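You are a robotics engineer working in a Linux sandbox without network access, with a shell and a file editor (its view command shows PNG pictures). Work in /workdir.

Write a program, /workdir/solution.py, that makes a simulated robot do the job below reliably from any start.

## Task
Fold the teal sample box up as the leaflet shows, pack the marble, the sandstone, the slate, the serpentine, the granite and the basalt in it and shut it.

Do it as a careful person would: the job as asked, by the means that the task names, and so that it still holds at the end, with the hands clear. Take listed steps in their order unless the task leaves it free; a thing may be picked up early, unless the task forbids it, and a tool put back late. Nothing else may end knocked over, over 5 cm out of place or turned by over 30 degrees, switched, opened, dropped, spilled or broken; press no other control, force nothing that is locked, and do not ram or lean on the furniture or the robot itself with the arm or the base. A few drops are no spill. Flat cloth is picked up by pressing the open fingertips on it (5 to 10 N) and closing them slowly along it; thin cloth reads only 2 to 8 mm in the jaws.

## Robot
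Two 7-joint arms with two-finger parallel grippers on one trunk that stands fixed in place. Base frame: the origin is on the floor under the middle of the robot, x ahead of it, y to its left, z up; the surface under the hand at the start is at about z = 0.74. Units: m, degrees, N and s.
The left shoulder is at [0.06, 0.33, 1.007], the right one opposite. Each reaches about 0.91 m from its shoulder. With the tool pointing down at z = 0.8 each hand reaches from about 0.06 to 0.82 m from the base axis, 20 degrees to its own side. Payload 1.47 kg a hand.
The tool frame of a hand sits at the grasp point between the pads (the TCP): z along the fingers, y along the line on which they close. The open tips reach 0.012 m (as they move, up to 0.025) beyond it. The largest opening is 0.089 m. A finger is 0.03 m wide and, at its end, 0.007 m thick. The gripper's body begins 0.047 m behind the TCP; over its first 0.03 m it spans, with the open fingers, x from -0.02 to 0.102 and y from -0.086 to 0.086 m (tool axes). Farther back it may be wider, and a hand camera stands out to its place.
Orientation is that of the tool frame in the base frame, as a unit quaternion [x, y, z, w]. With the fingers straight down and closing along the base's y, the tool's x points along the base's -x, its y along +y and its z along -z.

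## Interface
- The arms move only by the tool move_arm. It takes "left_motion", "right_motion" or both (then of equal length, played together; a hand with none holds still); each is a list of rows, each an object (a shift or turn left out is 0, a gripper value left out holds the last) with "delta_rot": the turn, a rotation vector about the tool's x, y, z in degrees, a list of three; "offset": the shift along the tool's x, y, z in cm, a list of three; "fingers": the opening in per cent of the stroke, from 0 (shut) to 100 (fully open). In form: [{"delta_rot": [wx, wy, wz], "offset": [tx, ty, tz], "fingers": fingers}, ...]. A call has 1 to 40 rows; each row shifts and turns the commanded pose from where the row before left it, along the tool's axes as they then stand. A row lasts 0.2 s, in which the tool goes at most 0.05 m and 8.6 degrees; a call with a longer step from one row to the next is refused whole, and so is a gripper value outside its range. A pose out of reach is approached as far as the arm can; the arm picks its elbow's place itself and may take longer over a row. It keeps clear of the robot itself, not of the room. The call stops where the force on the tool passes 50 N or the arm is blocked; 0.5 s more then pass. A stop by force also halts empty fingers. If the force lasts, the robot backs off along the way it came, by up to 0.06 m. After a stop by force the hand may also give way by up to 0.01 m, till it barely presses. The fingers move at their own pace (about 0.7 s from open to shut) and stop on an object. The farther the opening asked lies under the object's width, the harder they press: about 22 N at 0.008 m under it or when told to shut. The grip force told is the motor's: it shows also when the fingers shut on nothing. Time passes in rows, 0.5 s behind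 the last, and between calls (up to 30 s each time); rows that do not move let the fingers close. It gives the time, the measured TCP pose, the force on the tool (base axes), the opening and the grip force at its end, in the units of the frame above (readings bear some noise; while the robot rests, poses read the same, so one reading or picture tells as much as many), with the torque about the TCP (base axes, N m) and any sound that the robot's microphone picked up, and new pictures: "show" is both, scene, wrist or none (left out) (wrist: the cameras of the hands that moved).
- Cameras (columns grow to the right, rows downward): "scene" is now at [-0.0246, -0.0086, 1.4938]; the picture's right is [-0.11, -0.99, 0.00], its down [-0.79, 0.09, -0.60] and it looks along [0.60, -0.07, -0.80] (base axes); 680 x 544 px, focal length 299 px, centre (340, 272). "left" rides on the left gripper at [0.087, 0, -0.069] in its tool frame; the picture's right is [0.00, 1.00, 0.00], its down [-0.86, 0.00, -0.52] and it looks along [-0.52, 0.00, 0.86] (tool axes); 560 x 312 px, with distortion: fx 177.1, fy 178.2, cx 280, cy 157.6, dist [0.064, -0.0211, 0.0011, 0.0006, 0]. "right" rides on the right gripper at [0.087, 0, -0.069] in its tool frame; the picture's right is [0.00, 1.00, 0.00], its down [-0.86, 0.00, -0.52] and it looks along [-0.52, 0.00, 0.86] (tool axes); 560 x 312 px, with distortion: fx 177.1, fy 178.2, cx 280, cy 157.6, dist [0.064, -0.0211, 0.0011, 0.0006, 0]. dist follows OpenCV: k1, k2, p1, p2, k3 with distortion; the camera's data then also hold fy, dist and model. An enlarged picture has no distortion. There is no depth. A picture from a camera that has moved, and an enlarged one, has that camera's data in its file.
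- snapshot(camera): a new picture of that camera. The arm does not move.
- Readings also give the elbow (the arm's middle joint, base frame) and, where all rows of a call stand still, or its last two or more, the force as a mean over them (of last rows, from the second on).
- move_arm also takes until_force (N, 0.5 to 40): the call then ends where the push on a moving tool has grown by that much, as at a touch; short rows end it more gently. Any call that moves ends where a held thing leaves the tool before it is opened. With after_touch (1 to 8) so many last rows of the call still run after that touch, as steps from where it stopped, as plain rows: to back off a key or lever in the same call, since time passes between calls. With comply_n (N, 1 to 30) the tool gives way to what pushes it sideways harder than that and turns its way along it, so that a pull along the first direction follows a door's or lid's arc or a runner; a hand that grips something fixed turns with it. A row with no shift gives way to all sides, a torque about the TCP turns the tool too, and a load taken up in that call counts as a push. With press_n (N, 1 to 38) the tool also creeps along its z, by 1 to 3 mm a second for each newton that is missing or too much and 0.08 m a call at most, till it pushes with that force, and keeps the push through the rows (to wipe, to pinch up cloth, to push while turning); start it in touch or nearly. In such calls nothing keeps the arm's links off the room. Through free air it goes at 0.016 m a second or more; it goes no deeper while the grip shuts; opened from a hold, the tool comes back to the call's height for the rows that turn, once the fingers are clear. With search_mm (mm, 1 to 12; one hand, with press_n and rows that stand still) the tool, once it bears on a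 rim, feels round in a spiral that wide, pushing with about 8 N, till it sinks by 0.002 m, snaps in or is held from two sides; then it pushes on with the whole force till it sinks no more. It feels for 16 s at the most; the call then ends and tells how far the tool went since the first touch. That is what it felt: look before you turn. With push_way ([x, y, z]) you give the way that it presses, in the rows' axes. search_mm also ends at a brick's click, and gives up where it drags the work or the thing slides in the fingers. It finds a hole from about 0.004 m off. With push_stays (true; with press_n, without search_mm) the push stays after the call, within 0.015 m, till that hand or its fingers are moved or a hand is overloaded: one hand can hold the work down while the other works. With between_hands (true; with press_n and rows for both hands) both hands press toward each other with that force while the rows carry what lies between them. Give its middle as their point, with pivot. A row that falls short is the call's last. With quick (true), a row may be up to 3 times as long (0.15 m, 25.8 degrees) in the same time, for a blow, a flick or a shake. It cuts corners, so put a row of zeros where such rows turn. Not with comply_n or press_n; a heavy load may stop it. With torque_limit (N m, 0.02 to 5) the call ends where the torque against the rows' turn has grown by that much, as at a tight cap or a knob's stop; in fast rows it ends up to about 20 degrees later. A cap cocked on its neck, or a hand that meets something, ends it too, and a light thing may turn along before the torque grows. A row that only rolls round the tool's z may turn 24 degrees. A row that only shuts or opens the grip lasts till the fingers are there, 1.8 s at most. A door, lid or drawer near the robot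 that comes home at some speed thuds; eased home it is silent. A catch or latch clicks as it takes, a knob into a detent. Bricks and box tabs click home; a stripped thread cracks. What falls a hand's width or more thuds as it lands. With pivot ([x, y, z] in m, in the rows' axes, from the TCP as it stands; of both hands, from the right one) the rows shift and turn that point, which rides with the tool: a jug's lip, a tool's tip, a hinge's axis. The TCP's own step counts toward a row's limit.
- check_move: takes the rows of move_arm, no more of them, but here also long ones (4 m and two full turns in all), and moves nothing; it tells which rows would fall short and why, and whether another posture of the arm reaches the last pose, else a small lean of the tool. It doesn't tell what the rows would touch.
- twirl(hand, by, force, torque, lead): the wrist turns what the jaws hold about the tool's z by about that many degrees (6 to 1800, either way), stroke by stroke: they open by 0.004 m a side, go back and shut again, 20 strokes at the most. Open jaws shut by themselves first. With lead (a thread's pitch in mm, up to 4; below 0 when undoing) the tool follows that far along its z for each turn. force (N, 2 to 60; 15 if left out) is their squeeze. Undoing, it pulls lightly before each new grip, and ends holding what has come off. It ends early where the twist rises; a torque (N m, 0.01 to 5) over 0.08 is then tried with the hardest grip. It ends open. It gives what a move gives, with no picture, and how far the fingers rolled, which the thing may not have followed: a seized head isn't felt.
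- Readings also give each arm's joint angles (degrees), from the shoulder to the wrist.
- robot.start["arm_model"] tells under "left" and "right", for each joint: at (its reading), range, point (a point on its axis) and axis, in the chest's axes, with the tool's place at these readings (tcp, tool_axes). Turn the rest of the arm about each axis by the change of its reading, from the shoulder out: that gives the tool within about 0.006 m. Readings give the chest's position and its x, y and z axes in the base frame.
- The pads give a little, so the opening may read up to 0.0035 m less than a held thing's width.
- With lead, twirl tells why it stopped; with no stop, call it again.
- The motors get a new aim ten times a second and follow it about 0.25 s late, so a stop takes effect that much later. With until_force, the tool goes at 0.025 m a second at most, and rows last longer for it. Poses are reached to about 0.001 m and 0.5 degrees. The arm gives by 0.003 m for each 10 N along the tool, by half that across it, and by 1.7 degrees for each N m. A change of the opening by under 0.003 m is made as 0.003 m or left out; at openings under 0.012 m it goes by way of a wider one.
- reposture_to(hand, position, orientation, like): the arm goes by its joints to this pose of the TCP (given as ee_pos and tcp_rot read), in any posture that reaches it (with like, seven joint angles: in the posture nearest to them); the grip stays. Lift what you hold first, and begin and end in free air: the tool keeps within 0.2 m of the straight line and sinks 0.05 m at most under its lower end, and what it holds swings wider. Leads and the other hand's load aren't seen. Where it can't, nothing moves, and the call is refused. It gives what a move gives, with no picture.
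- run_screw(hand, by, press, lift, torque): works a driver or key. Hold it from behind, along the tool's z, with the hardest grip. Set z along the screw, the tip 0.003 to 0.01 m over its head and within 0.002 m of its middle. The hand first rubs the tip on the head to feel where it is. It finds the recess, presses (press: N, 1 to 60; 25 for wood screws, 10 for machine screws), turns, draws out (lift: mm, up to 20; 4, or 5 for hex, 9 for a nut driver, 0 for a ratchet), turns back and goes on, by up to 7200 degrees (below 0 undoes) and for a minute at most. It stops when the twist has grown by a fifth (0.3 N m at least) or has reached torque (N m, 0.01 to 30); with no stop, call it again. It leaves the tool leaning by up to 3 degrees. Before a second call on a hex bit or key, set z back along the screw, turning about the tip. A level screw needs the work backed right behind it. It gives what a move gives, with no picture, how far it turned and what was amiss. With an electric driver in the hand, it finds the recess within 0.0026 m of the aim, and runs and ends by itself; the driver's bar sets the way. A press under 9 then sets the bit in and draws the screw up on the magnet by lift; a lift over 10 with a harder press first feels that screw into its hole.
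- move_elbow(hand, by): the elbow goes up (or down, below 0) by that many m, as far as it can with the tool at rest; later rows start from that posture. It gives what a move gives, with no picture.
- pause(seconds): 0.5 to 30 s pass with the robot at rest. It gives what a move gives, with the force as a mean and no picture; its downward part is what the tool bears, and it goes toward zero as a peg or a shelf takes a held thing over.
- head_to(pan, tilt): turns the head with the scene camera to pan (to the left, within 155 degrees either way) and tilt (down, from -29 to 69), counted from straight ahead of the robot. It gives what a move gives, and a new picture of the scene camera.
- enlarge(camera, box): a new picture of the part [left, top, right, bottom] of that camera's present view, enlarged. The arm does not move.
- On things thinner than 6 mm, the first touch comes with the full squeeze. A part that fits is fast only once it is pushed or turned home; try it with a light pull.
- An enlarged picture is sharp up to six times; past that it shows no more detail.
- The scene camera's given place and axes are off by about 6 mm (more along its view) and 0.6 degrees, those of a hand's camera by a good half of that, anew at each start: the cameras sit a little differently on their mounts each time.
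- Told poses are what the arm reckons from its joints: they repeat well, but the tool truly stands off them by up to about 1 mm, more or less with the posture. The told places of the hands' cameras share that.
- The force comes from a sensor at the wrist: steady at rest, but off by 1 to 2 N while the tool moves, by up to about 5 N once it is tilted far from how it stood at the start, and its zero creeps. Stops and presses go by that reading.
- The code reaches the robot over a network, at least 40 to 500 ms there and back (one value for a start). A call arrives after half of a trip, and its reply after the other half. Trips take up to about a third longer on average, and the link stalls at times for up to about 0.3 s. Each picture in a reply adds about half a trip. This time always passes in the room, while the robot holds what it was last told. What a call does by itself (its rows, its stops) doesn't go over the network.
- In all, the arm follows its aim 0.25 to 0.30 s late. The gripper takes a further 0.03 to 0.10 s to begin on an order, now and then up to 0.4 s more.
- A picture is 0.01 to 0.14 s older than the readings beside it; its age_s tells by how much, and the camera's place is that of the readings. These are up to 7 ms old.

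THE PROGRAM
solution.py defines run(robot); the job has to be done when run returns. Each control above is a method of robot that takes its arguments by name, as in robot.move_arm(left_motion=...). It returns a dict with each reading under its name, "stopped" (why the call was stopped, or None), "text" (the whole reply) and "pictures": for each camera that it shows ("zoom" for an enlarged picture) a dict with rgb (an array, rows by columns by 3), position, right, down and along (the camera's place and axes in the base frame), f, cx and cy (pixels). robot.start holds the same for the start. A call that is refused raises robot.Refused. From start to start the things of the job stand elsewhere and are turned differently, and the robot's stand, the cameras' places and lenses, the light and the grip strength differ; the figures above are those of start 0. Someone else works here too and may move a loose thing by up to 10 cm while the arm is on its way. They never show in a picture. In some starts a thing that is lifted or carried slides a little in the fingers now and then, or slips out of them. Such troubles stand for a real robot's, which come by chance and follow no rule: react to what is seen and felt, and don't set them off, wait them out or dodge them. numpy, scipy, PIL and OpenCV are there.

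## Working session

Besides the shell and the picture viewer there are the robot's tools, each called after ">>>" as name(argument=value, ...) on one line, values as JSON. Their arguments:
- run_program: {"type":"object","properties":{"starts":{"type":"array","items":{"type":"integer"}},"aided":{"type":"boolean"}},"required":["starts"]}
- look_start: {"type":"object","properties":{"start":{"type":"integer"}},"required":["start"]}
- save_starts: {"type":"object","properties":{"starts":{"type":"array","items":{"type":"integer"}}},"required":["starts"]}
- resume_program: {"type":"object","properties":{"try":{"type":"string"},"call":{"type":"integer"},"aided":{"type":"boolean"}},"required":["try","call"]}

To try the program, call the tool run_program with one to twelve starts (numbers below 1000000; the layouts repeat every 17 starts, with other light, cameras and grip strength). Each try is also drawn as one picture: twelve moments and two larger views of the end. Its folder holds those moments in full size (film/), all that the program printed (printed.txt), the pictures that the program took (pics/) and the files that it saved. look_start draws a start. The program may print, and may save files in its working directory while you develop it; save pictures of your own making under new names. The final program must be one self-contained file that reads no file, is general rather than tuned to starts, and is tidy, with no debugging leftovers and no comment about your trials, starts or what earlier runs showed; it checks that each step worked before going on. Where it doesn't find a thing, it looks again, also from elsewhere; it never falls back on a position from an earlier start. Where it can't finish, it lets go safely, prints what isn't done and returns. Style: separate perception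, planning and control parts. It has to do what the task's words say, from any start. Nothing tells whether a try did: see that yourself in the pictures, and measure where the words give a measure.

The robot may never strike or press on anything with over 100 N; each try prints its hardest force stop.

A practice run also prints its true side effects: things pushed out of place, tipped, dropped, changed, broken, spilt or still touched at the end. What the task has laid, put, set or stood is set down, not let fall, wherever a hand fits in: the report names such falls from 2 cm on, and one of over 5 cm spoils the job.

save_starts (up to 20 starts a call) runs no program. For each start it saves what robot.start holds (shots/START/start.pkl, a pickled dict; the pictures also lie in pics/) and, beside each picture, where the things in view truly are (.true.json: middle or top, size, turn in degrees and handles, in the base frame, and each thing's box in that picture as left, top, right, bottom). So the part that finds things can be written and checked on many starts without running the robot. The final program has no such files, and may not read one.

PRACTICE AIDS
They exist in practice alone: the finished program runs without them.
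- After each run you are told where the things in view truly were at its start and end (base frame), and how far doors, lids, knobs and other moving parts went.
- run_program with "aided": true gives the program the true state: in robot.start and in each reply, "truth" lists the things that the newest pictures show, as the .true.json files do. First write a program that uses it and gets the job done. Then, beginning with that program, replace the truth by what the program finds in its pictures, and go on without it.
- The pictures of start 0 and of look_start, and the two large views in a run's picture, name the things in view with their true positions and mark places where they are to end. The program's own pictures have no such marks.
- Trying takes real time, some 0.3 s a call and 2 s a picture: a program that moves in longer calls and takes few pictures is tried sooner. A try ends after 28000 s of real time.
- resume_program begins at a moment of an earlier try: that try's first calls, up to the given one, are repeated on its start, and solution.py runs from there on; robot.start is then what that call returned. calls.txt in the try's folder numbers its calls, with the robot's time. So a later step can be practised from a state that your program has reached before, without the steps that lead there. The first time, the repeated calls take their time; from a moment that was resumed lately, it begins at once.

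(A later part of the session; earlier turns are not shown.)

>>> run_program(starts=[0,1,4,8,12,16], aided=true)

```text
start 0: the program crashed; ended at 14 s after 8 calls; force stops 0; side effects: none; picture: runs/046_start0/film.png
truly, at the start (base frame, m): teal sample box middle [0.529, -0.088, 0.741], turned -84.0 degrees; marble middle [0.521, 0.16, 0.75], turned -40.0 degrees; teal sample box inside top [0.531, -0.088, 0.743], turned -84.0 degrees; sandstone middle [0.584, -0.371, 0.75], turned -15.0 degrees; slate middle [0.697, -0.277, 0.75], turned 101.0 degrees; serpentine middle [0.545, 0.295, 0.75], turned 49.0 degrees; granite middle [0.441, 0.14, 0.75], turned 69.0 degrees; basalt middle [0.435, -0.288, 0.75], turned -105.0 degrees; teal sample box left front ear middle [0.422, 0.038, 0.741], turned to -0.0 degrees (shut 90.0, open 0.0); teal sample box left side middle [0.514, 0.048, 0.741], turned to 0.0 degrees (shut 90.0, open 0.0); teal sample box right side middle [0.545, -0.224, 0.741], turned to 0.0 degrees (shut 90.0, open 0.0); teal sample box right back ear middle [0.636, -0.214, 0.741], turned to 0.0 degrees (shut 90.0, open 0.0); teal sample box right front ear middle [0.453, -0.234, 0.741], turned to -0.0 degrees (shut 90.0, open 0.0); teal sample box left back ear middle [0.605, 0.059, 0.741], turned to 0.0 degrees (shut 90.0, open 0.0); teal sample box front wall middle [0.438, -0.098, 0.741], turned to -0.0 degrees (shut 90.0, open 0.0); teal sample box wall top middle [0.409, -0.102, 0.741], turned to -0.0 degrees (shut 90.0, open 0.0)
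truly, at the end (base frame, m): teal sample box middle [0.529, -0.088, 0.741], turned -84.0 degrees; marble middle [0.521, 0.16, 0.75], turned -40.0 degrees; teal sample box inside top [0.531, -0.088, 0.743], turned -84.0 degrees; sandstone middle [0.584, -0.371, 0.75], turned -15.0 degrees; slate middle [0.697, -0.277, 0.75], turned 101.0 degrees; serpentine middle [0.545, 0.295, 0.75], turned 49.0 degrees; granite middle [0.441, 0.14, 0.75], turned 69.0 degrees; basalt middle [0.435, -0.288, 0.75], turned -105.0 degrees; teal sample box left side middle [0.514, 0.048, 0.741], turned to 0.0 degrees (shut 90.0, open 0.0); teal sample box left back ear middle [0.605, 0.059, 0.741], turned to 0.0 degrees (shut 90.0, open 0.0); teal sample box back wall middle [0.621, -0.078, 0.741], turned to -0.0 degrees (shut 90.0, open 0.0); teal sample box left front ear middle [0.422, 0.038, 0.741], turned to -0.0 degrees (shut 90.0, open 0.0); teal sample box front wall middle [0.438, -0.098, 0.741], turned to -0.0 degrees (shut 90.0, open 0.0); teal sample box left lid wing middle [0.696, 0.058, 0.741], turned to 0.0 degrees (shut 90.0, open 0.0); teal sample box wall top middle [0.409, -0.102, 0.741], turned to -0.0 degrees (shut 90.0, open 0.0); teal sample box lid middle [0.708, -0.068, 0.741], turned to -0.0 degrees (shut 90.0, open 0.0)
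truly, parts that move: teal sample box left front ear turns from 90 (shut) to 0 (open) degrees: -0 at the start, -0 to -0 on the way, -0 at the end; teal sample box left side turns from 90 (shut) to 0 (open) degrees: 0 at the start, 0 to 0 on the way, 0 at the end; teal sample box right side turns from 90 (shut) to 0 (open) degrees: 0 at the start, 0 to 0 on the way, 0 at the end; teal sample box right back ear turns from 90 (shut) to 0 (open) degrees: 0 at the start, 0 to 0 on the way, 0 at the end; teal sample box right front ear turns from 90 (shut) to 0 (open) degrees: -0 at the start, -0 to -0 on the way, -0 at the end; teal sample box left back ear turns from 90 (shut) to 0 (open) degrees: 0 at the start, 0 to 0 on the way, 0 at the end; teal sample box front wall turns from 90 (shut) to 0 (open) degrees: -0 at the start, -0 to -0 on the way, -0 at the end; teal sample box wall top turns from 90 (shut) to 0 (open) degrees: -0 at the start, -0 to -0 on the way, -0 at the end
[1] rep left [  6. -26. -18. 135.  -8.  70.  -7.] [5.5, -25.6, -17.5, 134.9, -7.9, 69.6, -7.4]
[2] rep right [  6. -25. -18. 135.  -8.  70.  -7.] [5.4, -25.4, -17.3, 134.9, -7.9, 69.6, -7.6]
Traceback (most recent call last):
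  File "solution.py", line 129, in run
    try: main(g)
         ~~~~^^^
  File "solution.py", line 450, in main
    mv(g,h,[(p,R,100)]); keep(g.r.snapshot(camera=h),h,h)
                         ~~~~^^^^^^^^^^^^^^^^^^^^^^^^^^^^
  File "solution.py", line 441, in keep
    D.append(dict(P=P,h=h,pose=(r[h+"_ee_pos"],r[h+"_tcp_rot"]) if h else None,truth=r.get("truth")))
                                ~^^^^^^^^^^^^^
KeyError: 'left_ee_pos'

start 1: the program crashed; ended at 12 s after 8 calls; force stops 0; side effects: none; picture: runs/046_start1/film.png
truly, at the start (base frame, m): teal sample box middle [0.528, 0.156, 0.741], turned -108.0 degrees; marble middle [0.73, 0.339, 0.75], turned 42.0 degrees; teal sample box inside top [0.529, 0.155, 0.743], turned -108.0 degrees; sandstone middle [0.412, -0.112, 0.75], turned -125.0 degrees; slate middle [0.501, -0.122, 0.75], turned 127.0 degrees; serpentine middle [0.467, 0.378, 0.75], turned -156.0 degrees; granite middle [0.627, 0.449, 0.75], turned -120.0 degrees; basalt middle [0.624, -0.232, 0.75], turned 41.0 degrees; teal sample box right side middle [0.486, 0.025, 0.741], turned to 0.0 degrees (shut 90.0, open 0.0); teal sample box right back ear middle [0.574, -0.003, 0.741], turned to 0.0 degrees (shut 90.0, open 0.0); teal sample box right front ear middle [0.398, 0.053, 0.741], turned to -0.0 degrees (shut 90.0, open 0.0); teal sample box inner wall middle [0.385, 0.201, 0.741], turned to -0.0 degrees (shut 90.0, open 0.0); teal sample box wall top middle [0.412, 0.193, 0.741], turned to -0.0 degrees (shut 90.0, open 0.0); teal sample box right lid wing middle [0.663, -0.02, 0.741], turned to 0.0 degrees (shut 90.0, open 0.0); teal sample box front wall middle [0.44, 0.184, 0.741], turned to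 -0.0 degrees (shut 90.0, open 0.0); teal sample box left front ear middle [0.481, 0.314, 0.741], turned to -0.0 degrees (shut 90.0, open 0.0)
truly, at the end (base frame, m): teal sample box middle [0.528, 0.156, 0.741], turned -108.0 degrees; marble middle [0.73, 0.339, 0.75], turned 42.0 degrees; teal sample box inside top [0.529, 0.155, 0.743], turned -108.0 degrees; sandstone middle [0.412, -0.112, 0.75], turned -125.0 degrees; slate middle [0.501, -0.122, 0.75], turned 127.0 degrees; serpentine middle [0.467, 0.378, 0.75], turned -156.0 degrees; granite middle [0.627, 0.449, 0.75], turned -120.0 degrees; basalt middle [0.624, -0.232, 0.75], turned 41.0 degrees; teal sample box left side middle [0.569, 0.286, 0.741], turned to 0.0 degrees (shut 90.0, open 0.0); teal sample box back wall middle [0.616, 0.128, 0.741], turned to -0.0 degrees (shut 90.0, open 0.0); teal sample box front wall middle [0.44, 0.184, 0.741], turned to -0.0 degrees (shut 90.0, open 0.0); teal sample box left back ear middle [0.657, 0.258, 0.741], turned to 0.0 degrees (shut 90.0, open 0.0); teal sample box left front ear middle [0.481, 0.314, 0.741], turned to -0.0 degrees (shut 90.0, open 0.0); teal sample box wall top middle [0.412, 0.193, 0.741], turned to -0.0 degrees (shut 90.0, open 0.0); teal sample box inner wall middle [0.385, 0.201, 0.741], turned to -0.0 degrees (shut 90.0, open 0.0); teal sample box lid middle [0.699, 0.101, 0.741], turned to -0.0 degrees (shut 90.0, open 0.0)
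truly, parts that move: teal sample box right side turns from 90 (shut) to 0 (open) degrees: 0 at the start, 0 to 0 on the way, 0 at the end; teal sample box right back ear turns from 90 (shut) to 0 (open) degrees: 0 at the start, 0 to 0 on the way, 0 at the end; teal sample box right front ear turns from 90 (shut) to 0 (open) degrees: -0 at the start, -0 to -0 on the way, -0 at the end; teal sample box inner wall turns from 90 (shut) to 0 (open) degrees: -0 at the start, -0 to -0 on the way, -0 at the end; teal sample box wall top turns from 90 (shut) to 0 (open) degrees: -0 at the start, -0 to -0 on the way, -0 at the end; teal sample box right lid wing turns from 90 (shut) to 0 (open) degrees: 0 at the start, 0 to 0 on the way, 0 at the end; teal sample box front wall turns from 90 (shut) to 0 (open) degrees: -0 at the start, -0 to -0 on the way, -0 at the end; teal sample box left front ear turns from 90 (shut) to 0 (open) degrees: -0 at the start, -0 to -0 on the way, -0 at the end
[1] rep left [  6. -26. -18. 135.  -8.  70.  -7.] [4.7, -25.3, -16.9, 134.8, -7.4, 69.8, -7.8]
[2] rep right [  6. -25. -18. 135.  -8.  70.  -7.] [5.1, -25.4, -17.0, 134.8, -7.8, 69.8, -7.6]
Traceback (most recent call last):
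  File "solution.py", line 129, in run
    try: main(g)
         ~~~~^^^
  File "solution.py", line 450, in main
    mv(g,h,[(p,R,100)]); keep(g.r.snapshot(camera=h),h,h)
                         ~~~~^^^^^^^^^^^^^^^^^^^^^^^^^^^^
  File "solution.py", line 441, in keep
    D.append(dict(P=P,h=h,pose=(r[h+"_ee_pos"],r[h+"_tcp_rot"]) if h else None,truth=r.get("truth")))
                                ~^^^^^^^^^^^^^
KeyError: 'left_ee_pos'

start 4: the program crashed; ended at 11 s after 8 calls; force stops 0; side effects: none; picture: runs/046_start4/film.png
truly, at the start (base frame, m): teal sample box middle [0.52, 0.126, 0.741], turned -64.0 degrees; marble middle [0.474, 0.357, 0.75], turned -5.0 degrees; teal sample box inside top [0.522, 0.127, 0.743], turned -64.0 degrees; sandstone middle [0.456, -0.13, 0.75], turned -152.0 degrees; slate middle [0.551, -0.194, 0.75], turned 69.0 degrees; serpentine middle [0.738, 0.396, 0.75], turned -96.0 degrees; granite middle [0.46, 0.433, 0.75], turned -173.0 degrees; basalt middle [0.65, -0.212, 0.75], turned 98.0 degrees; teal sample box right front ear middle [0.496, -0.037, 0.741], turned to -0.0 degrees (shut 90.0, open 0.0); teal sample box right side middle [0.58, 0.003, 0.741], turned to 0.0 degrees (shut 90.0, open 0.0); teal sample box inner wall middle [0.386, 0.062, 0.741], turned to -0.0 degrees (shut 90.0, open 0.0); teal sample box wall top middle [0.411, 0.074, 0.741], turned to -0.0 degrees (shut 90.0, open 0.0); teal sample box left front ear middle [0.378, 0.21, 0.741], turned to -0.0 degrees (shut 90.0, open 0.0); teal sample box front wall middle [0.437, 0.087, 0.741], turned to -0.0 degrees (shut 90.0, open 0.0); teal sample box left side middle [0.461, 0.25, 0.741], turned to 0.0 degrees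 (shut 90.0, open 0.0); teal sample box left back ear middle [0.544, 0.29, 0.741], turned to 0.0 degrees (shut 90.0, open 0.0)
truly, at the end (base frame, m): teal sample box middle [0.52, 0.126, 0.741], turned -64.0 degrees; marble middle [0.474, 0.357, 0.75], turned -5.0 degrees; teal sample box inside top [0.522, 0.127, 0.743], turned -64.0 degrees; sandstone middle [0.456, -0.13, 0.75], turned -152.0 degrees; slate middle [0.551, -0.194, 0.75], turned 69.0 degrees; serpentine middle [0.738, 0.396, 0.75], turned -96.0 degrees; granite middle [0.46, 0.433, 0.75], turned -173.0 degrees; basalt middle [0.65, -0.212, 0.75], turned 98.0 degrees; teal sample box left back ear middle [0.544, 0.29, 0.741], turned to 0.0 degrees (shut 90.0, open 0.0); teal sample box left side middle [0.461, 0.25, 0.741], turned to 0.0 degrees (shut 90.0, open 0.0); teal sample box back wall middle [0.604, 0.166, 0.741], turned to -0.0 degrees (shut 90.0, open 0.0); teal sample box left lid wing middle [0.63, 0.319, 0.741], turned to 0.0 degrees (shut 90.0, open 0.0); teal sample box lid middle [0.682, 0.204, 0.741], turned to -0.0 degrees (shut 90.0, open 0.0); teal sample box left front ear middle [0.378, 0.21, 0.741], turned to -0.0 degrees (shut 90.0, open 0.0); teal sample box front wall middle [0.437, 0.087, 0.741], turned to -0.0 degrees (shut 90.0, open 0.0); teal sample box wall top middle [0.411, 0.074, 0.741], turned to -0.0 degrees (shut 90.0, open 0.0)
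truly, parts that move: teal sample box right front ear turns from 90 (shut) to 0 (open) degrees: -0 at the start, -0 to -0 on the way, -0 at the end; teal sample box right side turns from 90 (shut) to 0 (open) degrees: 0 at the start, 0 to 0 on the way, 0 at the end; teal sample box inner wall turns from 90 (shut) to 0 (open) degrees: -0 at the start, -0 to -0 on the way, -0 at the end; teal sample box wall top turns from 90 (shut) to 0 (open) degrees: -0 at the start, -0 to -0 on the way, -0 at the end; teal sample box left front ear turns from 90 (shut) to 0 (open) degrees: -0 at the start, -0 to -0 on the way, -0 at the end; teal sample box front wall turns from 90 (shut) to 0 (open) degrees: -0 at the start, -0 to -0 on the way, -0 at the end; teal sample box left side turns from 90 (shut) to 0 (open) degrees: 0 at the start, 0 to 0 on the way, 0 at the end; teal sample box left back ear turns from 90 (shut) to 0 (open) degrees: 0 at the start, 0 to 0 on the way, 0 at the end
[1] rep left [  6. -26. -18. 135.  -8.  70.  -7.] [6.4, -25.3, -18.3, 134.6, -8.2, 69.9, -7.2]
[2] rep right [  6. -25. -18. 135.  -8.  70.  -7.] [5.0, -25.4, -17.0, 134.9, -7.8, 69.6, -7.4]
Traceback (most recent call last):
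  File "solution.py", line 129, in run
    try: main(g)
         ~~~~^^^
  File "solution.py", line 450, in main
    mv(g,h,[(p,R,100)]); keep(g.r.snapshot(camera=h),h,h)
                         ~~~~^^^^^^^^^^^^^^^^^^^^^^^^^^^^
  File "solution.py", line 441, in keep
    D.append(dict(P=P,h=h,pose=(r[h+"_ee_pos"],r[h+"_tcp_rot"]) if h else None,truth=r.get("truth")))
                                ~^^^^^^^^^^^^^
KeyError: 'left_ee_pos'

start 8: the program crashed; ended at 12 s after 8 calls; force stops 0; side effects: none; picture: runs/046_start8/film.png
truly, at the start (base frame, m): teal sample box middle [0.586, 0.04, 0.741], turned -65.0 degrees; marble middle [0.476, 0.338, 0.75], turned -155.0 degrees; teal sample box inside top [0.587, 0.041, 0.743], turned -65.0 degrees; sandstone middle [0.637, -0.342, 0.75], turned 80.0 degrees; slate middle [0.683, -0.197, 0.75], turned -176.0 degrees; serpentine middle [0.685, 0.346, 0.75], turned 11.0 degrees; granite middle [0.586, 0.294, 0.75], turned -45.0 degrees; basalt middle [0.754, -0.313, 0.75], turned -34.0 degrees; teal sample box left front ear middle [0.444, 0.125, 0.741], turned to -0.0 degrees (shut 90.0, open 0.0); teal sample box left side middle [0.527, 0.164, 0.741], turned to 0.0 degrees (shut 90.0, open 0.0); teal sample box left back ear middle [0.61, 0.203, 0.741], turned to 0.0 degrees (shut 90.0, open 0.0); teal sample box front wall middle [0.503, 0.001, 0.741], turned to -0.0 degrees (shut 90.0, open 0.0); teal sample box wall top middle [0.476, -0.011, 0.741], turned to -0.0 degrees (shut 90.0, open 0.0); teal sample box inner wall middle [0.451, -0.024, 0.741], turned to -0.0 degrees (shut 90.0, open 0.0); teal sample box back wall middle [0.669, 0.08, 0.741], turned to -0.0 degrees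 (shut 90.0, open 0.0); teal sample box left lid wing middle [0.697, 0.232, 0.741], turned to 0.0 degrees (shut 90.0, open 0.0)
truly, at the end (base frame, m): teal sample box middle [0.586, 0.04, 0.741], turned -65.0 degrees; marble middle [0.476, 0.338, 0.75], turned -155.0 degrees; teal sample box inside top [0.587, 0.041, 0.743], turned -65.0 degrees; sandstone middle [0.637, -0.342, 0.75], turned 80.0 degrees; slate middle [0.683, -0.197, 0.75], turned -176.0 degrees; serpentine middle [0.685, 0.346, 0.75], turned 11.0 degrees; granite middle [0.586, 0.294, 0.75], turned -45.0 degrees; basalt middle [0.754, -0.313, 0.75], turned -34.0 degrees; teal sample box left back ear middle [0.61, 0.203, 0.741], turned to 0.0 degrees (shut 90.0, open 0.0); teal sample box left side middle [0.527, 0.164, 0.741], turned to 0.0 degrees (shut 90.0, open 0.0); teal sample box back wall middle [0.669, 0.08, 0.741], turned to -0.0 degrees (shut 90.0, open 0.0); teal sample box left lid wing middle [0.697, 0.232, 0.741], turned to 0.0 degrees (shut 90.0, open 0.0); teal sample box lid middle [0.748, 0.117, 0.741], turned to -0.0 degrees (shut 90.0, open 0.0); teal sample box left front ear middle [0.444, 0.125, 0.741], turned to -0.0 degrees (shut 90.0, open 0.0); teal sample box front wall middle [0.503, 0.001, 0.741], turned to -0.0 degrees (shut 90.0, open 0.0); teal sample box wall top middle [0.476, -0.011, 0.741], turned to -0.0 degrees (shut 90.0, open 0.0)
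truly, parts that move: teal sample box left front ear turns from 90 (shut) to 0 (open) degrees: -0 at the start, -0 to -0 on the way, -0 at the end; teal sample box left side turns from 90 (shut) to 0 (open) degrees: 0 at the start, 0 to 0 on the way, 0 at the end; teal sample box left back ear turns from 90 (shut) to 0 (open) degrees: 0 at the start, 0 to 0 on the way, 0 at the end; teal sample box front wall turns from 90 (shut) to 0 (open) degrees: -0 at the start, -0 to -0 on the way, -0 at the end; teal sample box wall top turns from 90 (shut) to 0 (open) degrees: -0 at the start, -0 to -0 on the way, -0 at the end; teal sample box inner wall turns from 90 (shut) to 0 (open) degrees: -0 at the start, -0 to -0 on the way, -0 at the end; teal sample box back wall turns from 90 (shut) to 0 (open) degrees: -0 at the start, -0 to -0 on the way, -0 at the end; teal sample box left lid wing turns from 90 (shut) to 0 (open) degrees: 0 at the start, 0 to 0 on the way, 0 at the end
[1] rep left [  6. -26. -18. 135.  -8.  70.  -7.] [4.7, -25.3, -16.9, 134.8, -7.4, 69.7, -8.1]
[2] rep right [  6. -25. -18. 135.  -8.  70.  -7.] [5.6, -25.5, -17.5, 134.9, -7.9, 69.7, -7.7]
Traceback (most recent call last):
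  File "solution.py", line 129, in run
    try: main(g)
         ~~~~^^^
  File "solution.py", line 450, in main
    mv(g,h,[(p,R,100)]); keep(g.r.snapshot(camera=h),h,h)
                         ~~~~^^^^^^^^^^^^^^^^^^^^^^^^^^^^
  File "solution.py", line 441, in keep
    D.append(dict(P=P,h=h,pose=(r[h+"_ee_pos"],r[h+"_tcp_rot"]) if h else None,truth=r.get("truth")))
                                ~^^^^^^^^^^^^^
KeyError: 'left_ee_pos'

start 12: the program crashed; ended at 11 s after 8 calls; force stops 0; side effects: none; picture: runs/046_start12/film.png
truly, at the start (base frame, m): teal sample box middle [0.587, 0.066, 0.741], turned -115.0 degrees; marble middle [0.441, 0.395, 0.75], turned -144.0 degrees; teal sample box inside top [0.589, 0.066, 0.743], turned -115.0 degrees; sandstone middle [0.627, -0.171, 0.75], turned 90.0 degrees; slate middle [0.746, -0.181, 0.75], turned 57.0 degrees; serpentine middle [0.668, 0.344, 0.75], turned 31.0 degrees; granite middle [0.557, 0.351, 0.75], turned 158.0 degrees; basalt middle [0.516, -0.247, 0.75], turned 128.0 degrees; teal sample box right front ear middle [0.445, -0.018, 0.741], turned to -0.0 degrees (shut 90.0, open 0.0); teal sample box right side middle [0.529, -0.058, 0.741], turned to 0.0 degrees (shut 90.0, open 0.0); teal sample box right back ear middle [0.612, -0.097, 0.741], turned to 0.0 degrees (shut 90.0, open 0.0); teal sample box front wall middle [0.504, 0.106, 0.741], turned to -0.0 degrees (shut 90.0, open 0.0); teal sample box wall top middle [0.478, 0.118, 0.741], turned to -0.0 degrees (shut 90.0, open 0.0); teal sample box inner wall middle [0.452, 0.13, 0.741], turned to -0.0 degrees (shut 90.0, open 0.0); teal sample box left front ear middle [0.562, 0.23, 0.741], turned to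 -0.0 degrees (shut 90.0, open 0.0); teal sample box back wall middle [0.671, 0.027, 0.741], turned to -0.0 degrees (shut 90.0, open 0.0)
truly, at the end (base frame, m): teal sample box middle [0.587, 0.066, 0.741], turned -115.0 degrees; marble middle [0.441, 0.395, 0.75], turned -144.0 degrees; teal sample box inside top [0.589, 0.066, 0.743], turned -115.0 degrees; sandstone middle [0.627, -0.171, 0.75], turned 90.0 degrees; slate middle [0.746, -0.181, 0.75], turned 57.0 degrees; serpentine middle [0.668, 0.344, 0.75], turned 31.0 degrees; granite middle [0.557, 0.351, 0.75], turned 158.0 degrees; basalt middle [0.516, -0.247, 0.75], turned 128.0 degrees; teal sample box left side middle [0.646, 0.19, 0.741], turned to 0.0 degrees (shut 90.0, open 0.0); teal sample box front wall middle [0.504, 0.106, 0.741], turned to -0.0 degrees (shut 90.0, open 0.0); teal sample box back wall middle [0.671, 0.027, 0.741], turned to -0.0 degrees (shut 90.0, open 0.0); teal sample box left front ear middle [0.562, 0.23, 0.741], turned to -0.0 degrees (shut 90.0, open 0.0); teal sample box wall top middle [0.478, 0.118, 0.741], turned to -0.0 degrees (shut 90.0, open 0.0); teal sample box left back ear middle [0.729, 0.151, 0.741], turned to 0.0 degrees (shut 90.0, open 0.0); teal sample box inner wall middle [0.452, 0.13, 0.741], turned to -0.0 degrees (shut 90.0, open 0.0); teal sample box right side middle [0.529, -0.058, 0.741], turned to 0.0 degrees (shut 90.0, open 0.0)
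truly, parts that move: teal sample box right front ear turns from 90 (shut) to 0 (open) degrees: -0 at the start, -0 to -0 on the way, -0 at the end; teal sample box right side turns from 90 (shut) to 0 (open) degrees: 0 at the start, 0 to 0 on the way, 0 at the end; teal sample box right back ear turns from 90 (shut) to 0 (open) degrees: 0 at the start, 0 to 0 on the way, 0 at the end; teal sample box front wall turns from 90 (shut) to 0 (open) degrees: -0 at the start, -0 to -0 on the way, -0 at the end; teal sample box wall top turns from 90 (shut) to 0 (open) degrees: -0 at the start, -0 to -0 on the way, -0 at the end; teal sample box inner wall turns from 90 (shut) to 0 (open) degrees: -0 at the start, -0 to -0 on the way, -0 at the end; teal sample box left front ear turns from 90 (shut) to 0 (open) degrees: -0 at the start, -0 to -0 on the way, -0 at the end; teal sample box back wall turns from 90 (shut) to 0 (open) degrees: -0 at the start, -0 to -0 on the way, -0 at the end
[1] rep left [  6. -26. -18. 135.  -8.  70.  -7.] [6.4, -25.4, -18.3, 134.7, -8.1, 69.9, -7.5]
[2] rep right [  6. -25. -18. 135.  -8.  70.  -7.] [4.9, -25.4, -17.0, 134.8, -7.7, 69.7, -7.7]
Traceback (most recent call last):
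  File "solution.py", line 129, in run
    try: main(g)
         ~~~~^^^
  File "solution.py", line 450, in main
    mv(g,h,[(p,R,100)]); keep(g.r.snapshot(camera=h),h,h)
                         ~~~~^^^^^^^^^^^^^^^^^^^^^^^^^^^^
  File "solution.py", line 441, in keep
    D.append(dict(P=P,h=h,pose=(r[h+"_ee_pos"],r[h+"_tcp_rot"]) if h else None,truth=r.get("truth")))
                                ~^^^^^^^^^^^^^
KeyError: 'left_ee_pos'

start 16: the program crashed; ended at 13 s after 8 calls; force stops 0; side effects: none; picture: runs/046_start16/film.png
truly, at the start (base frame, m): teal sample box middle [0.442, -0.01, 0.741], turned -90.0 degrees; marble middle [0.394, 0.269, 0.75], turned 0.0 degrees; teal sample box inside top [0.444, -0.01, 0.743], turned -90.0 degrees; sandstone middle [0.713, -0.221, 0.75], turned -168.0 degrees; slate middle [0.626, -0.343, 0.75], turned -116.0 degrees; serpentine middle [0.66, 0.198, 0.75], turned -76.0 degrees; granite middle [0.51, 0.231, 0.75], turned -142.0 degrees; basalt middle [0.519, -0.364, 0.75], turned -151.0 degrees; teal sample box left side middle [0.441, 0.127, 0.741], turned to 0.0 degrees (shut 90.0, open 0.0); teal sample box left front ear middle [0.349, 0.126, 0.741], turned to -0.0 degrees (shut 90.0, open 0.0); teal sample box left back ear middle [0.533, 0.127, 0.741], turned to 0.0 degrees (shut 90.0, open 0.0); teal sample box front wall middle [0.35, -0.011, 0.741], turned to -0.0 degrees (shut 90.0, open 0.0); teal sample box left lid wing middle [0.624, 0.117, 0.741], turned to 0.0 degrees (shut 90.0, open 0.0); teal sample box wall top middle [0.321, -0.011, 0.741], turned to -0.0 degrees (shut 90.0, open 0.0); teal sample box back wall middle [0.534, -0.01, 0.741], turned to -0.0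 degrees (shut 90.0, open 0.0); teal sample box inner wall middle [0.292, -0.011, 0.741], turned to -0.0 degrees (shut 90.0, open 0.0)
truly, at the end (base frame, m): teal sample box middle [0.442, -0.01, 0.741], turned -90.0 degrees; marble middle [0.394, 0.269, 0.75], turned 0.0 degrees; teal sample box inside top [0.444, -0.01, 0.743], turned -90.0 degrees; sandstone middle [0.713, -0.221, 0.75], turned -168.0 degrees; slate middle [0.626, -0.343, 0.75], turned -116.0 degrees; serpentine middle [0.66, 0.198, 0.75], turned -76.0 degrees; granite middle [0.51, 0.231, 0.75], turned -142.0 degrees; basalt middle [0.519, -0.364, 0.75], turned -151.0 degrees; teal sample box left side middle [0.441, 0.127, 0.741], turned to 0.0 degrees (shut 90.0, open 0.0); teal sample box left back ear middle [0.533, 0.127, 0.741], turned to 0.0 degrees (shut 90.0, open 0.0); teal sample box back wall middle [0.534, -0.01, 0.741], turned to -0.0 degrees (shut 90.0, open 0.0); teal sample box left front ear middle [0.349, 0.126, 0.741], turned to -0.0 degrees (shut 90.0, open 0.0); teal sample box front wall middle [0.35, -0.011, 0.741], turned to -0.0 degrees (shut 90.0, open 0.0); teal sample box wall top middle [0.321, -0.011, 0.741], turned to -0.0 degrees (shut 90.0, open 0.0); teal sample box left lid wing middle [0.624, 0.117, 0.741], turned to 0.0 degrees (shut 90.0, open 0.0); teal sample box lid middle [0.621, -0.009, 0.741], turned to -0.0 degrees (shut 90.0, open 0.0)
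truly, parts that move: teal sample box left side turns from 90 (shut) to 0 (open) degrees: 0 at the start, 0 to 0 on the way, 0 at the end; teal sample box left front ear turns from 90 (shut) to 0 (open) degrees: -0 at the start, -0 to -0 on the way, -0 at the end; teal sample box left back ear turns from 90 (shut) to 0 (open) degrees: 0 at the start, 0 to 0 on the way, 0 at the end; teal sample box front wall turns from 90 (shut) to 0 (open) degrees: -0 at the start, -0 to -0 on the way, -0 at the end; teal sample box left lid wing turns from 90 (shut) to 0 (open) degrees: 0 at the start, 0 to 0 on the way, 0 at the end; teal sample box wall top turns from 90 (shut) to 0 (open) degrees: -0 at the start, -0 to -0 on the way, -0 at the end; teal sample box back wall turns from 90 (shut) to 0 (open) degrees: -0 at the start, -0 to -0 on the way, -0 at the end; teal sample box inner wall turns from 90 (shut) to 0 (open) degrees: -0 at the start, -0 to -0 on the way, -0 at the end
[1] rep left [  6. -26. -18. 135.  -8.  70.  -7.] [4.0, -25.3, -16.1, 134.9, -7.5, 69.6, -8.0]
[2] rep right [  6. -25. -18. 135.  -8.  70.  -7.] [5.5, -25.5, -17.5, 134.9, -7.7, 69.6, -7.7]
Traceback (most recent call last):
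  File "solution.py", line 129, in run
    try: main(g)
         ~~~~^^^
  File "solution.py", line 450, in main
    mv(g,h,[(p,R,100)]); keep(g.r.snapshot(camera=h),h,h)
                         ~~~~^^^^^^^^^^^^^^^^^^^^^^^^^^^^
  File "solution.py", line 441, in keep
    D.append(dict(P=P,h=h,pose=(r[h+"_ee_pos"],r[h+"_tcp_rot"]) if h else None,truth=r.get("truth")))
                                ~^^^^^^^^^^^^^
KeyError: 'left_ee_pos'
```

```bash
cd /workdir && ls && ls dev && cat dev/explib.py && cat dev/kin.py
```

```text
dev
pics
runs
shots
solution.py
start0
v
e1.py
e10.py
e2.py
e3.py
e4.py
e5.py
e6.py
e7.py
e8.py
e9.py
explib.py
kin.py
lay.py
mont.py
pr.sh
rect.py
steps.py
steps_v1.py
import numpy as np, pickle, cv2, time
from scipy.spatial.transform import Rotation as Rot
from PIL import Image
np.set_printoptions(precision=4,suppress=True,linewidth=200)
HANDS=("left","right")
def unit(v):
    v=np.asarray(v,float); return v/np.linalg.norm(v)
def tool(z,x):
    z=unit(z); x=np.asarray(x,float); x=unit(x-(x@z)*z)
    return Rot.from_matrix(np.column_stack([x,np.cross(z,x),z]))
def proj(P,X):
    d=np.asarray(X,float)-P["position"]
    x=d@P["right"]/(d@P["along"]); y=d@P["down"]/(d@P["along"])
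    if "dist" in P:
        k1,k2,p1,p2,k3=P["dist"]; r2=x*x+y*y; g=1+k1*r2+k2*r2*r2+k3*r2**3
        x,y=x*g+2*p1*x*y+p2*(r2+2*x*x), y*g+p1*(r2+2*y*y)+2*p2*x*y
    return np.stack([P["cx"]+P["f"]*x,P["cy"]+P.get("fy",P["f"])*y],-1)
class Bad(Exception): pass
class Rig:
    lenient=False; verbose=True; carry=False
    def __init__(s,robot):
        s.r=robot; s.last=robot.start; s.cmd={}; s.n=0
        for h in HANDS: s.sync(h)
        s.cam=robot.start.get("pictures",{}).get("scene")
    def pose(s,h): return np.array(s.last[h+"_ee_pos"]),Rot.from_quat(s.last[h+"_tcp_rot"])
    def sync(s,h): s.cmd[h]=s.pose(h)
    def force(s,h): return np.array(s.last[h+"_contact_force"])
    def go(s,left=None,right=None,step=0.045,ang=8,log=None,**kw):
        """each: list of (p,R,fingers or None); lists of equal length"""
        plan={h:w for h,w in (("left",left),("right",right)) if w is not None}
        owner=[]; rows={h:[] for h in plan}; cur={h:s.cmd[h] for h in plan}
        for k in range(max(len(w) for w in plan.values())):
            n=1; tg={}
            for h,w in plan.items():
                p,R,f=w[min(k,len(w)-1)]
                p=cur[h][0] if p is None else np.asarray(p,float); R=cur[h][1] if R is None else R
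                tg[h]=(p,R,f)
                n=max(n,int(np.ceil(max(np.linalg.norm(p-cur[h][0])/step,np.degrees((cur[h][1].inv()*R).magnitude())/ang)-1e-6)))
            owner+=[k]*n
            for h,(p,R,f) in tg.items():
                p0,Rc=cur[h]; rv=(Rc.inv()*R).as_rotvec()/n
                for i in range(n):
                    row={"offset":(Rc.inv().apply((p-p0)/n)*100).tolist(),"delta_rot":np.degrees(rv).tolist()}
                    if f is not None: row["fingers"]=float(f)
                    rows[h].append(row); Rc=Rc*Rot.from_rotvec(rv)
                cur[h]=(p,R)
        N=len(next(iter(rows.values())))
        for i in range(0,N,40):
            s.last=s.r.move_arm(**{h+"_motion":rows[h][i:i+40] for h in rows},**kw); s.n+=1
            if s.last["stopped"]: break
        if s.last["stopped"] and "held thing left" in s.last["stopped"] and not s.carry:
            import re
            m=re.search(r"row (\d+)",s.last["stopped"]); k=owner[min(N-1,i+int(m.group(1))-1)] if m else owner[-1]
            print("   (left the tool)",k)
            for h in plan: s.sync(h)
            return s.go(**{h:w[min(k,len(w)-1):] for h,w in plan.items()},step=step,ang=ang,log=log,**kw)
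        if (s.last["stopped"] and "as was asked" not in s.last["stopped"]) or "out of reach" in s.last["text"]:
            print(f"!! [{s.n}]",s.last["stopped"],[l for l in s.last["text"].split("\n") if "out of reach" in l])
            if not s.lenient: raise Bad()
        if s.last["stopped"]:
            for h in plan: s.sync(h)
        else: s.cmd.update(cur)
        if log is not None: s.log(log,plan)
        return s.last
    def log(s,tag,hands=HANDS):
        t=f"[{s.n}] {tag} t={s.last['t']}"
        for h in hands:
            p,R=s.pose(h)
            t+=f" | {h[0]} err={np.round((p-s.cmd[h][0])*1000,1)} a={np.degrees((R.inv()*s.cmd[h][1]).magnitude()):.1f} F={s.force(h)} gap={s.last[h+'_finger_gap']}"
        if s.last["stopped"]: t+=" STOP "+str(s.last["stopped"])[:150]
        for k in s.last:
            if "sound" in k or "heard" in k: t+=f" {k}={s.last[k]}"
        print(t)
    def head(s,pan,tilt):
        s.last=s.r.head_to(pan=pan,tilt=tilt); s.cam=s.last["pictures"]["scene"]; s.n+=1
    def zoom(s,X,half,name=None):
        if s.cam is None: s.cam=s.r.snapshot(camera="scene")["pictures"]["scene"]; s.n+=1
        u,v=proj(s.cam,X)
        r=s.r.enlarge(camera="scene",box=[int(u-half),int(v-half*.8),int(u+half),int(v+half*.8)]); s.n+=1
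        if name: Image.fromarray(r["pictures"]["zoom"]["rgb"]).save(name+".png")
        return r
def things(r):
    t=r.get("truth",[])
    if isinstance(t,dict): t=t.get("things",t)
    return {x["name"]:x for x in t}
def angles(r):
    T=things(r); o=[]
    for k,x in T.items():
        if "now" in x: o.append(f"{k.replace('teal sample box ','')}={x['now']}")
    b=T.get("teal sample box")
    if b: o.append(f"box={b['centre']} {b['yaw']} tilt {b['tilt']}")
    return "; ".join(o)
class Box:
    def __init__(s,c,yaw,z=0.74):
        s.o=np.array([c[0],c[1],z]); s.R=Rot.from_euler("z",yaw,degrees=True)
    def p(s,u,v,w): return s.o+s.R.apply(np.array([u,v,w])/1000)
    def d(s,u,v,w): return s.R.apply([u,v,w])
    def inv(s,p): return s.R.inv().apply(p-s.o)*1000
    def tool(s,z,x): return s.R*tool(z,x)
def sd(a): return np.sin(np.radians(a))
def cd(a): return np.cos(np.radians(a))
TIP=0.0245
def at(p,R,f=None,off=(0,0,TIP)): return (p-R.apply(off),R,f)
def tip(g,h,off=(0,0,TIP)):
    p,R=g.pose(h); return p+R.apply(off)
def rep(g,h,p,R,seed=None,tries=30):
    K=g.K[h]; best=None; rng=np.random.default_rng(0); nat=NAT[h] if seed is None else np.radians(seed)
    for t in range(tries):
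        q,ok=K.ik(p,R,nat+rng.normal(0,0.6 if t else 0,7),pull=nat)
        if ok and (best is None or np.abs(q-nat).sum()<np.abs(best-nat).sum()): best=q
    g.last=g.r.reposture_to(hand=h,position=list(map(float,p)),orientation=R.as_quat().tolist(),like=np.degrees(best).tolist()); g.cmd[h]=(np.array(p),R); g.n+=1
    print(f"[{g.n}] rep",h,np.round(np.degrees(best)),g.last[h+"_joint angles"])
def setup(robot):
    g=Rig(robot); g.K={h:Kin(START0,h) for h in HANDS}; return g
def show(g,B,tag,hands=HANDS,off=(0,0,TIP)):
    t=f"[{g.n}] {tag}"
    for h in hands:
        t+=f" | {h[0]} {np.round(B.inv(tip(g,h,off)),1)} F={np.round(B.R.inv().apply(g.force(h)),1)}"
    if g.last["stopped"]: t+=" STOP "+g.last["stopped"][:60]
    for l in g.last["text"].split("\n"):
        if "reach" in l or "sound" in l or "heard" in l or "click" in l: t+=" ## "+l[:160]
    print(t)
def hold(g,h,n,way=None,rows=8):
    kw={} if way is None else {"push_way":g.cmd[h][1].inv().apply(way).tolist()}
    g.last=g.r.move_arm(**{h+"_motion":[{}]*rows},press_n=n,push_stays=True,**kw); g.n+=1; g.sync(h)

def run(robot):
    g=setup(robot)
    try: main(g)
    except Bad:
        p=(g.pose("left")[0]+g.pose("right")[0])/2; print(angles(g.zoom(p,90,"bad")))
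class Kin:
    def __init__(s,start,h,model=None):
        m=(model or start["arm_model"])[h]
        C=np.array(start["chest axes"]).T; c=np.array(start["chest position"])
        s.q0=np.radians(m["at"]); s.lim=np.radians(m["range"])
        s.pt=np.array(m["point"])@C.T+c; s.ax=np.array(m["axis"])@C.T; s.ax/=np.linalg.norm(s.ax,axis=1)[:,None]
        s.tcp=C@np.array(m["tcp"])+c; s.R0=Rot.from_matrix(C@np.array(m["tool_axes"]).T).as_matrix()
        s.K=np.array([[[0,-a[2],a[1]],[a[2],0,-a[0]],[-a[1],a[0],0]] for a in s.ax]); s.K2=s.K@s.K
    def fk(s,q):
        R=np.eye(3); t=np.zeros(3); P=np.zeros((7,3)); A=np.zeros((7,3)); d=q-s.q0
        Rs=np.eye(3)+np.sin(d)[:,None,None]*s.K+(1-np.cos(d))[:,None,None]*s.K2
        for i in range(7):
            P[i]=R@s.pt[i]+t; A[i]=R@s.ax[i]
            R=R@Rs[i]; t=P[i]-R@s.pt[i]
        return R@s.tcp+t,R@s.R0,P,A
    def ik(s,p,R,q,it=60,margin=0.05,pull=None):
        R=R.as_matrix() if hasattr(R,"as_matrix") else R
        q=np.array(q,float); lo=s.lim[:,0]+margin; hi=s.lim[:,1]-margin
        for k in range(it):
            x,M,P,A=s.fk(q)
            e=np.r_[p-x,0.3*cv2.Rodrigues(R@M.T)[0].ravel()]
            if np.linalg.norm(e)<2e-4 and (pull is None or k>12): return q,True
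            J=np.vstack([np.cross(A,x-P).T,0.3*A.T])
            Ji=J.T@np.linalg.inv(J@J.T+1e-4*np.eye(6))
            dq=Ji@e
            if pull is not None and k<=12: dq+=(np.eye(7)-Ji@J)@(0.3*(pull-q))
            q=np.clip(q+dq*min(1,0.4/(np.abs(dq).max()+1e-9)),lo,hi)
        return q,False
NAT={"left":np.radians([25,0,0,100,0,70,0]),"right":np.radians([25,0,0,100,0,70,0])}

START0={'arm_model': {'left': {'at': [26.43, -5.35, 2.2, 121.85, 0.17, 63.58, -151.4], 'range': [[-175.0, 175.0], [-116.0, 118.0], [-175.0, 175.0], [-3.0, 181.0], [-175.0, 175.0], [-95.0, 178.0], [-175.0, 175.0]], 'point': [[0.06, 0.33, 0.0], [0.06, 0.33, 0.0], [0.0355, 0.3422, 0.2917], [0.0814, 0.3171, 0.2966], [0.381, 0.154, 0.2131], [0.381, 0.154, 0.2131], [0.4477, 0.1178, 0.116]], 'axis': [[0.0, 0.0, -1.0], [0.445, 0.8955, 0.0], [0.0835, -0.0415, -0.9956], [0.479, 0.8778, 0.0036], [-0.7863, 0.4273, 0.4462], [0.4778, 0.8785, 0.0009], [0.0008, -0.0015, 1.0]], 'slides': [False, False, False, False, False, False, False], 'tcp': [0.4475, 0.118, -0.0338], 'tool_axes': [[-1.0, -0.0011, 0.0008], [-0.0011, 1.0, 0.0015], [-0.0008, 0.0015, -1.0]]}, 'right': {'at': [-70.48, 25.94, 87.59, 105.37, -26.9, 75.04, -155.77], 'range': [[-175.0, 175.0], [-116.0, 118.0], [-175.0, 175.0], [-3.0, 181.0], [-175.0, 175.0], [-95.0, 178.0], [-175.0, 175.0]], 'point': [[0.06, -0.33, 0.0], [0.06, -0.33, 0.0], [0.1028, -0.4508, 0.2635], [0.1529, -0.4351, 0.2625], [0.4853, -0.3239, 0.2416], [0.4853, -0.3239, 0.2416], [0.5548, -0.2926, 0.1448]], 'axis': [[0.0, 0.0, 1.0], [0.9425, 0.3341, 0.0], [0.1461, -0.4123, 0.8993], [-0.2606, 0.8609, 0.437], [0.8814, 0.3968, -0.2561], [-0.4106, 0.9118, -0.0004], [0.0021, 0.0005, -1.0]], 'slides': [False, False, False, False, False, False, False], 'tcp': [0.5551, -0.2926, -0.005], 'tool_axes':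 [[-1.0, -0.0003, -0.002], [-0.0003, 1.0, 0.0005], [0.0021, 0.0005, -1.0]]}}, 'chest axes': [[1.0, -0.0002, 0.0], [0.0002, 1.0, 0.0], [0.0, 0.0, 1.0]], 'chest position': [-0.0001, 0.0001, 1.0072]}
```

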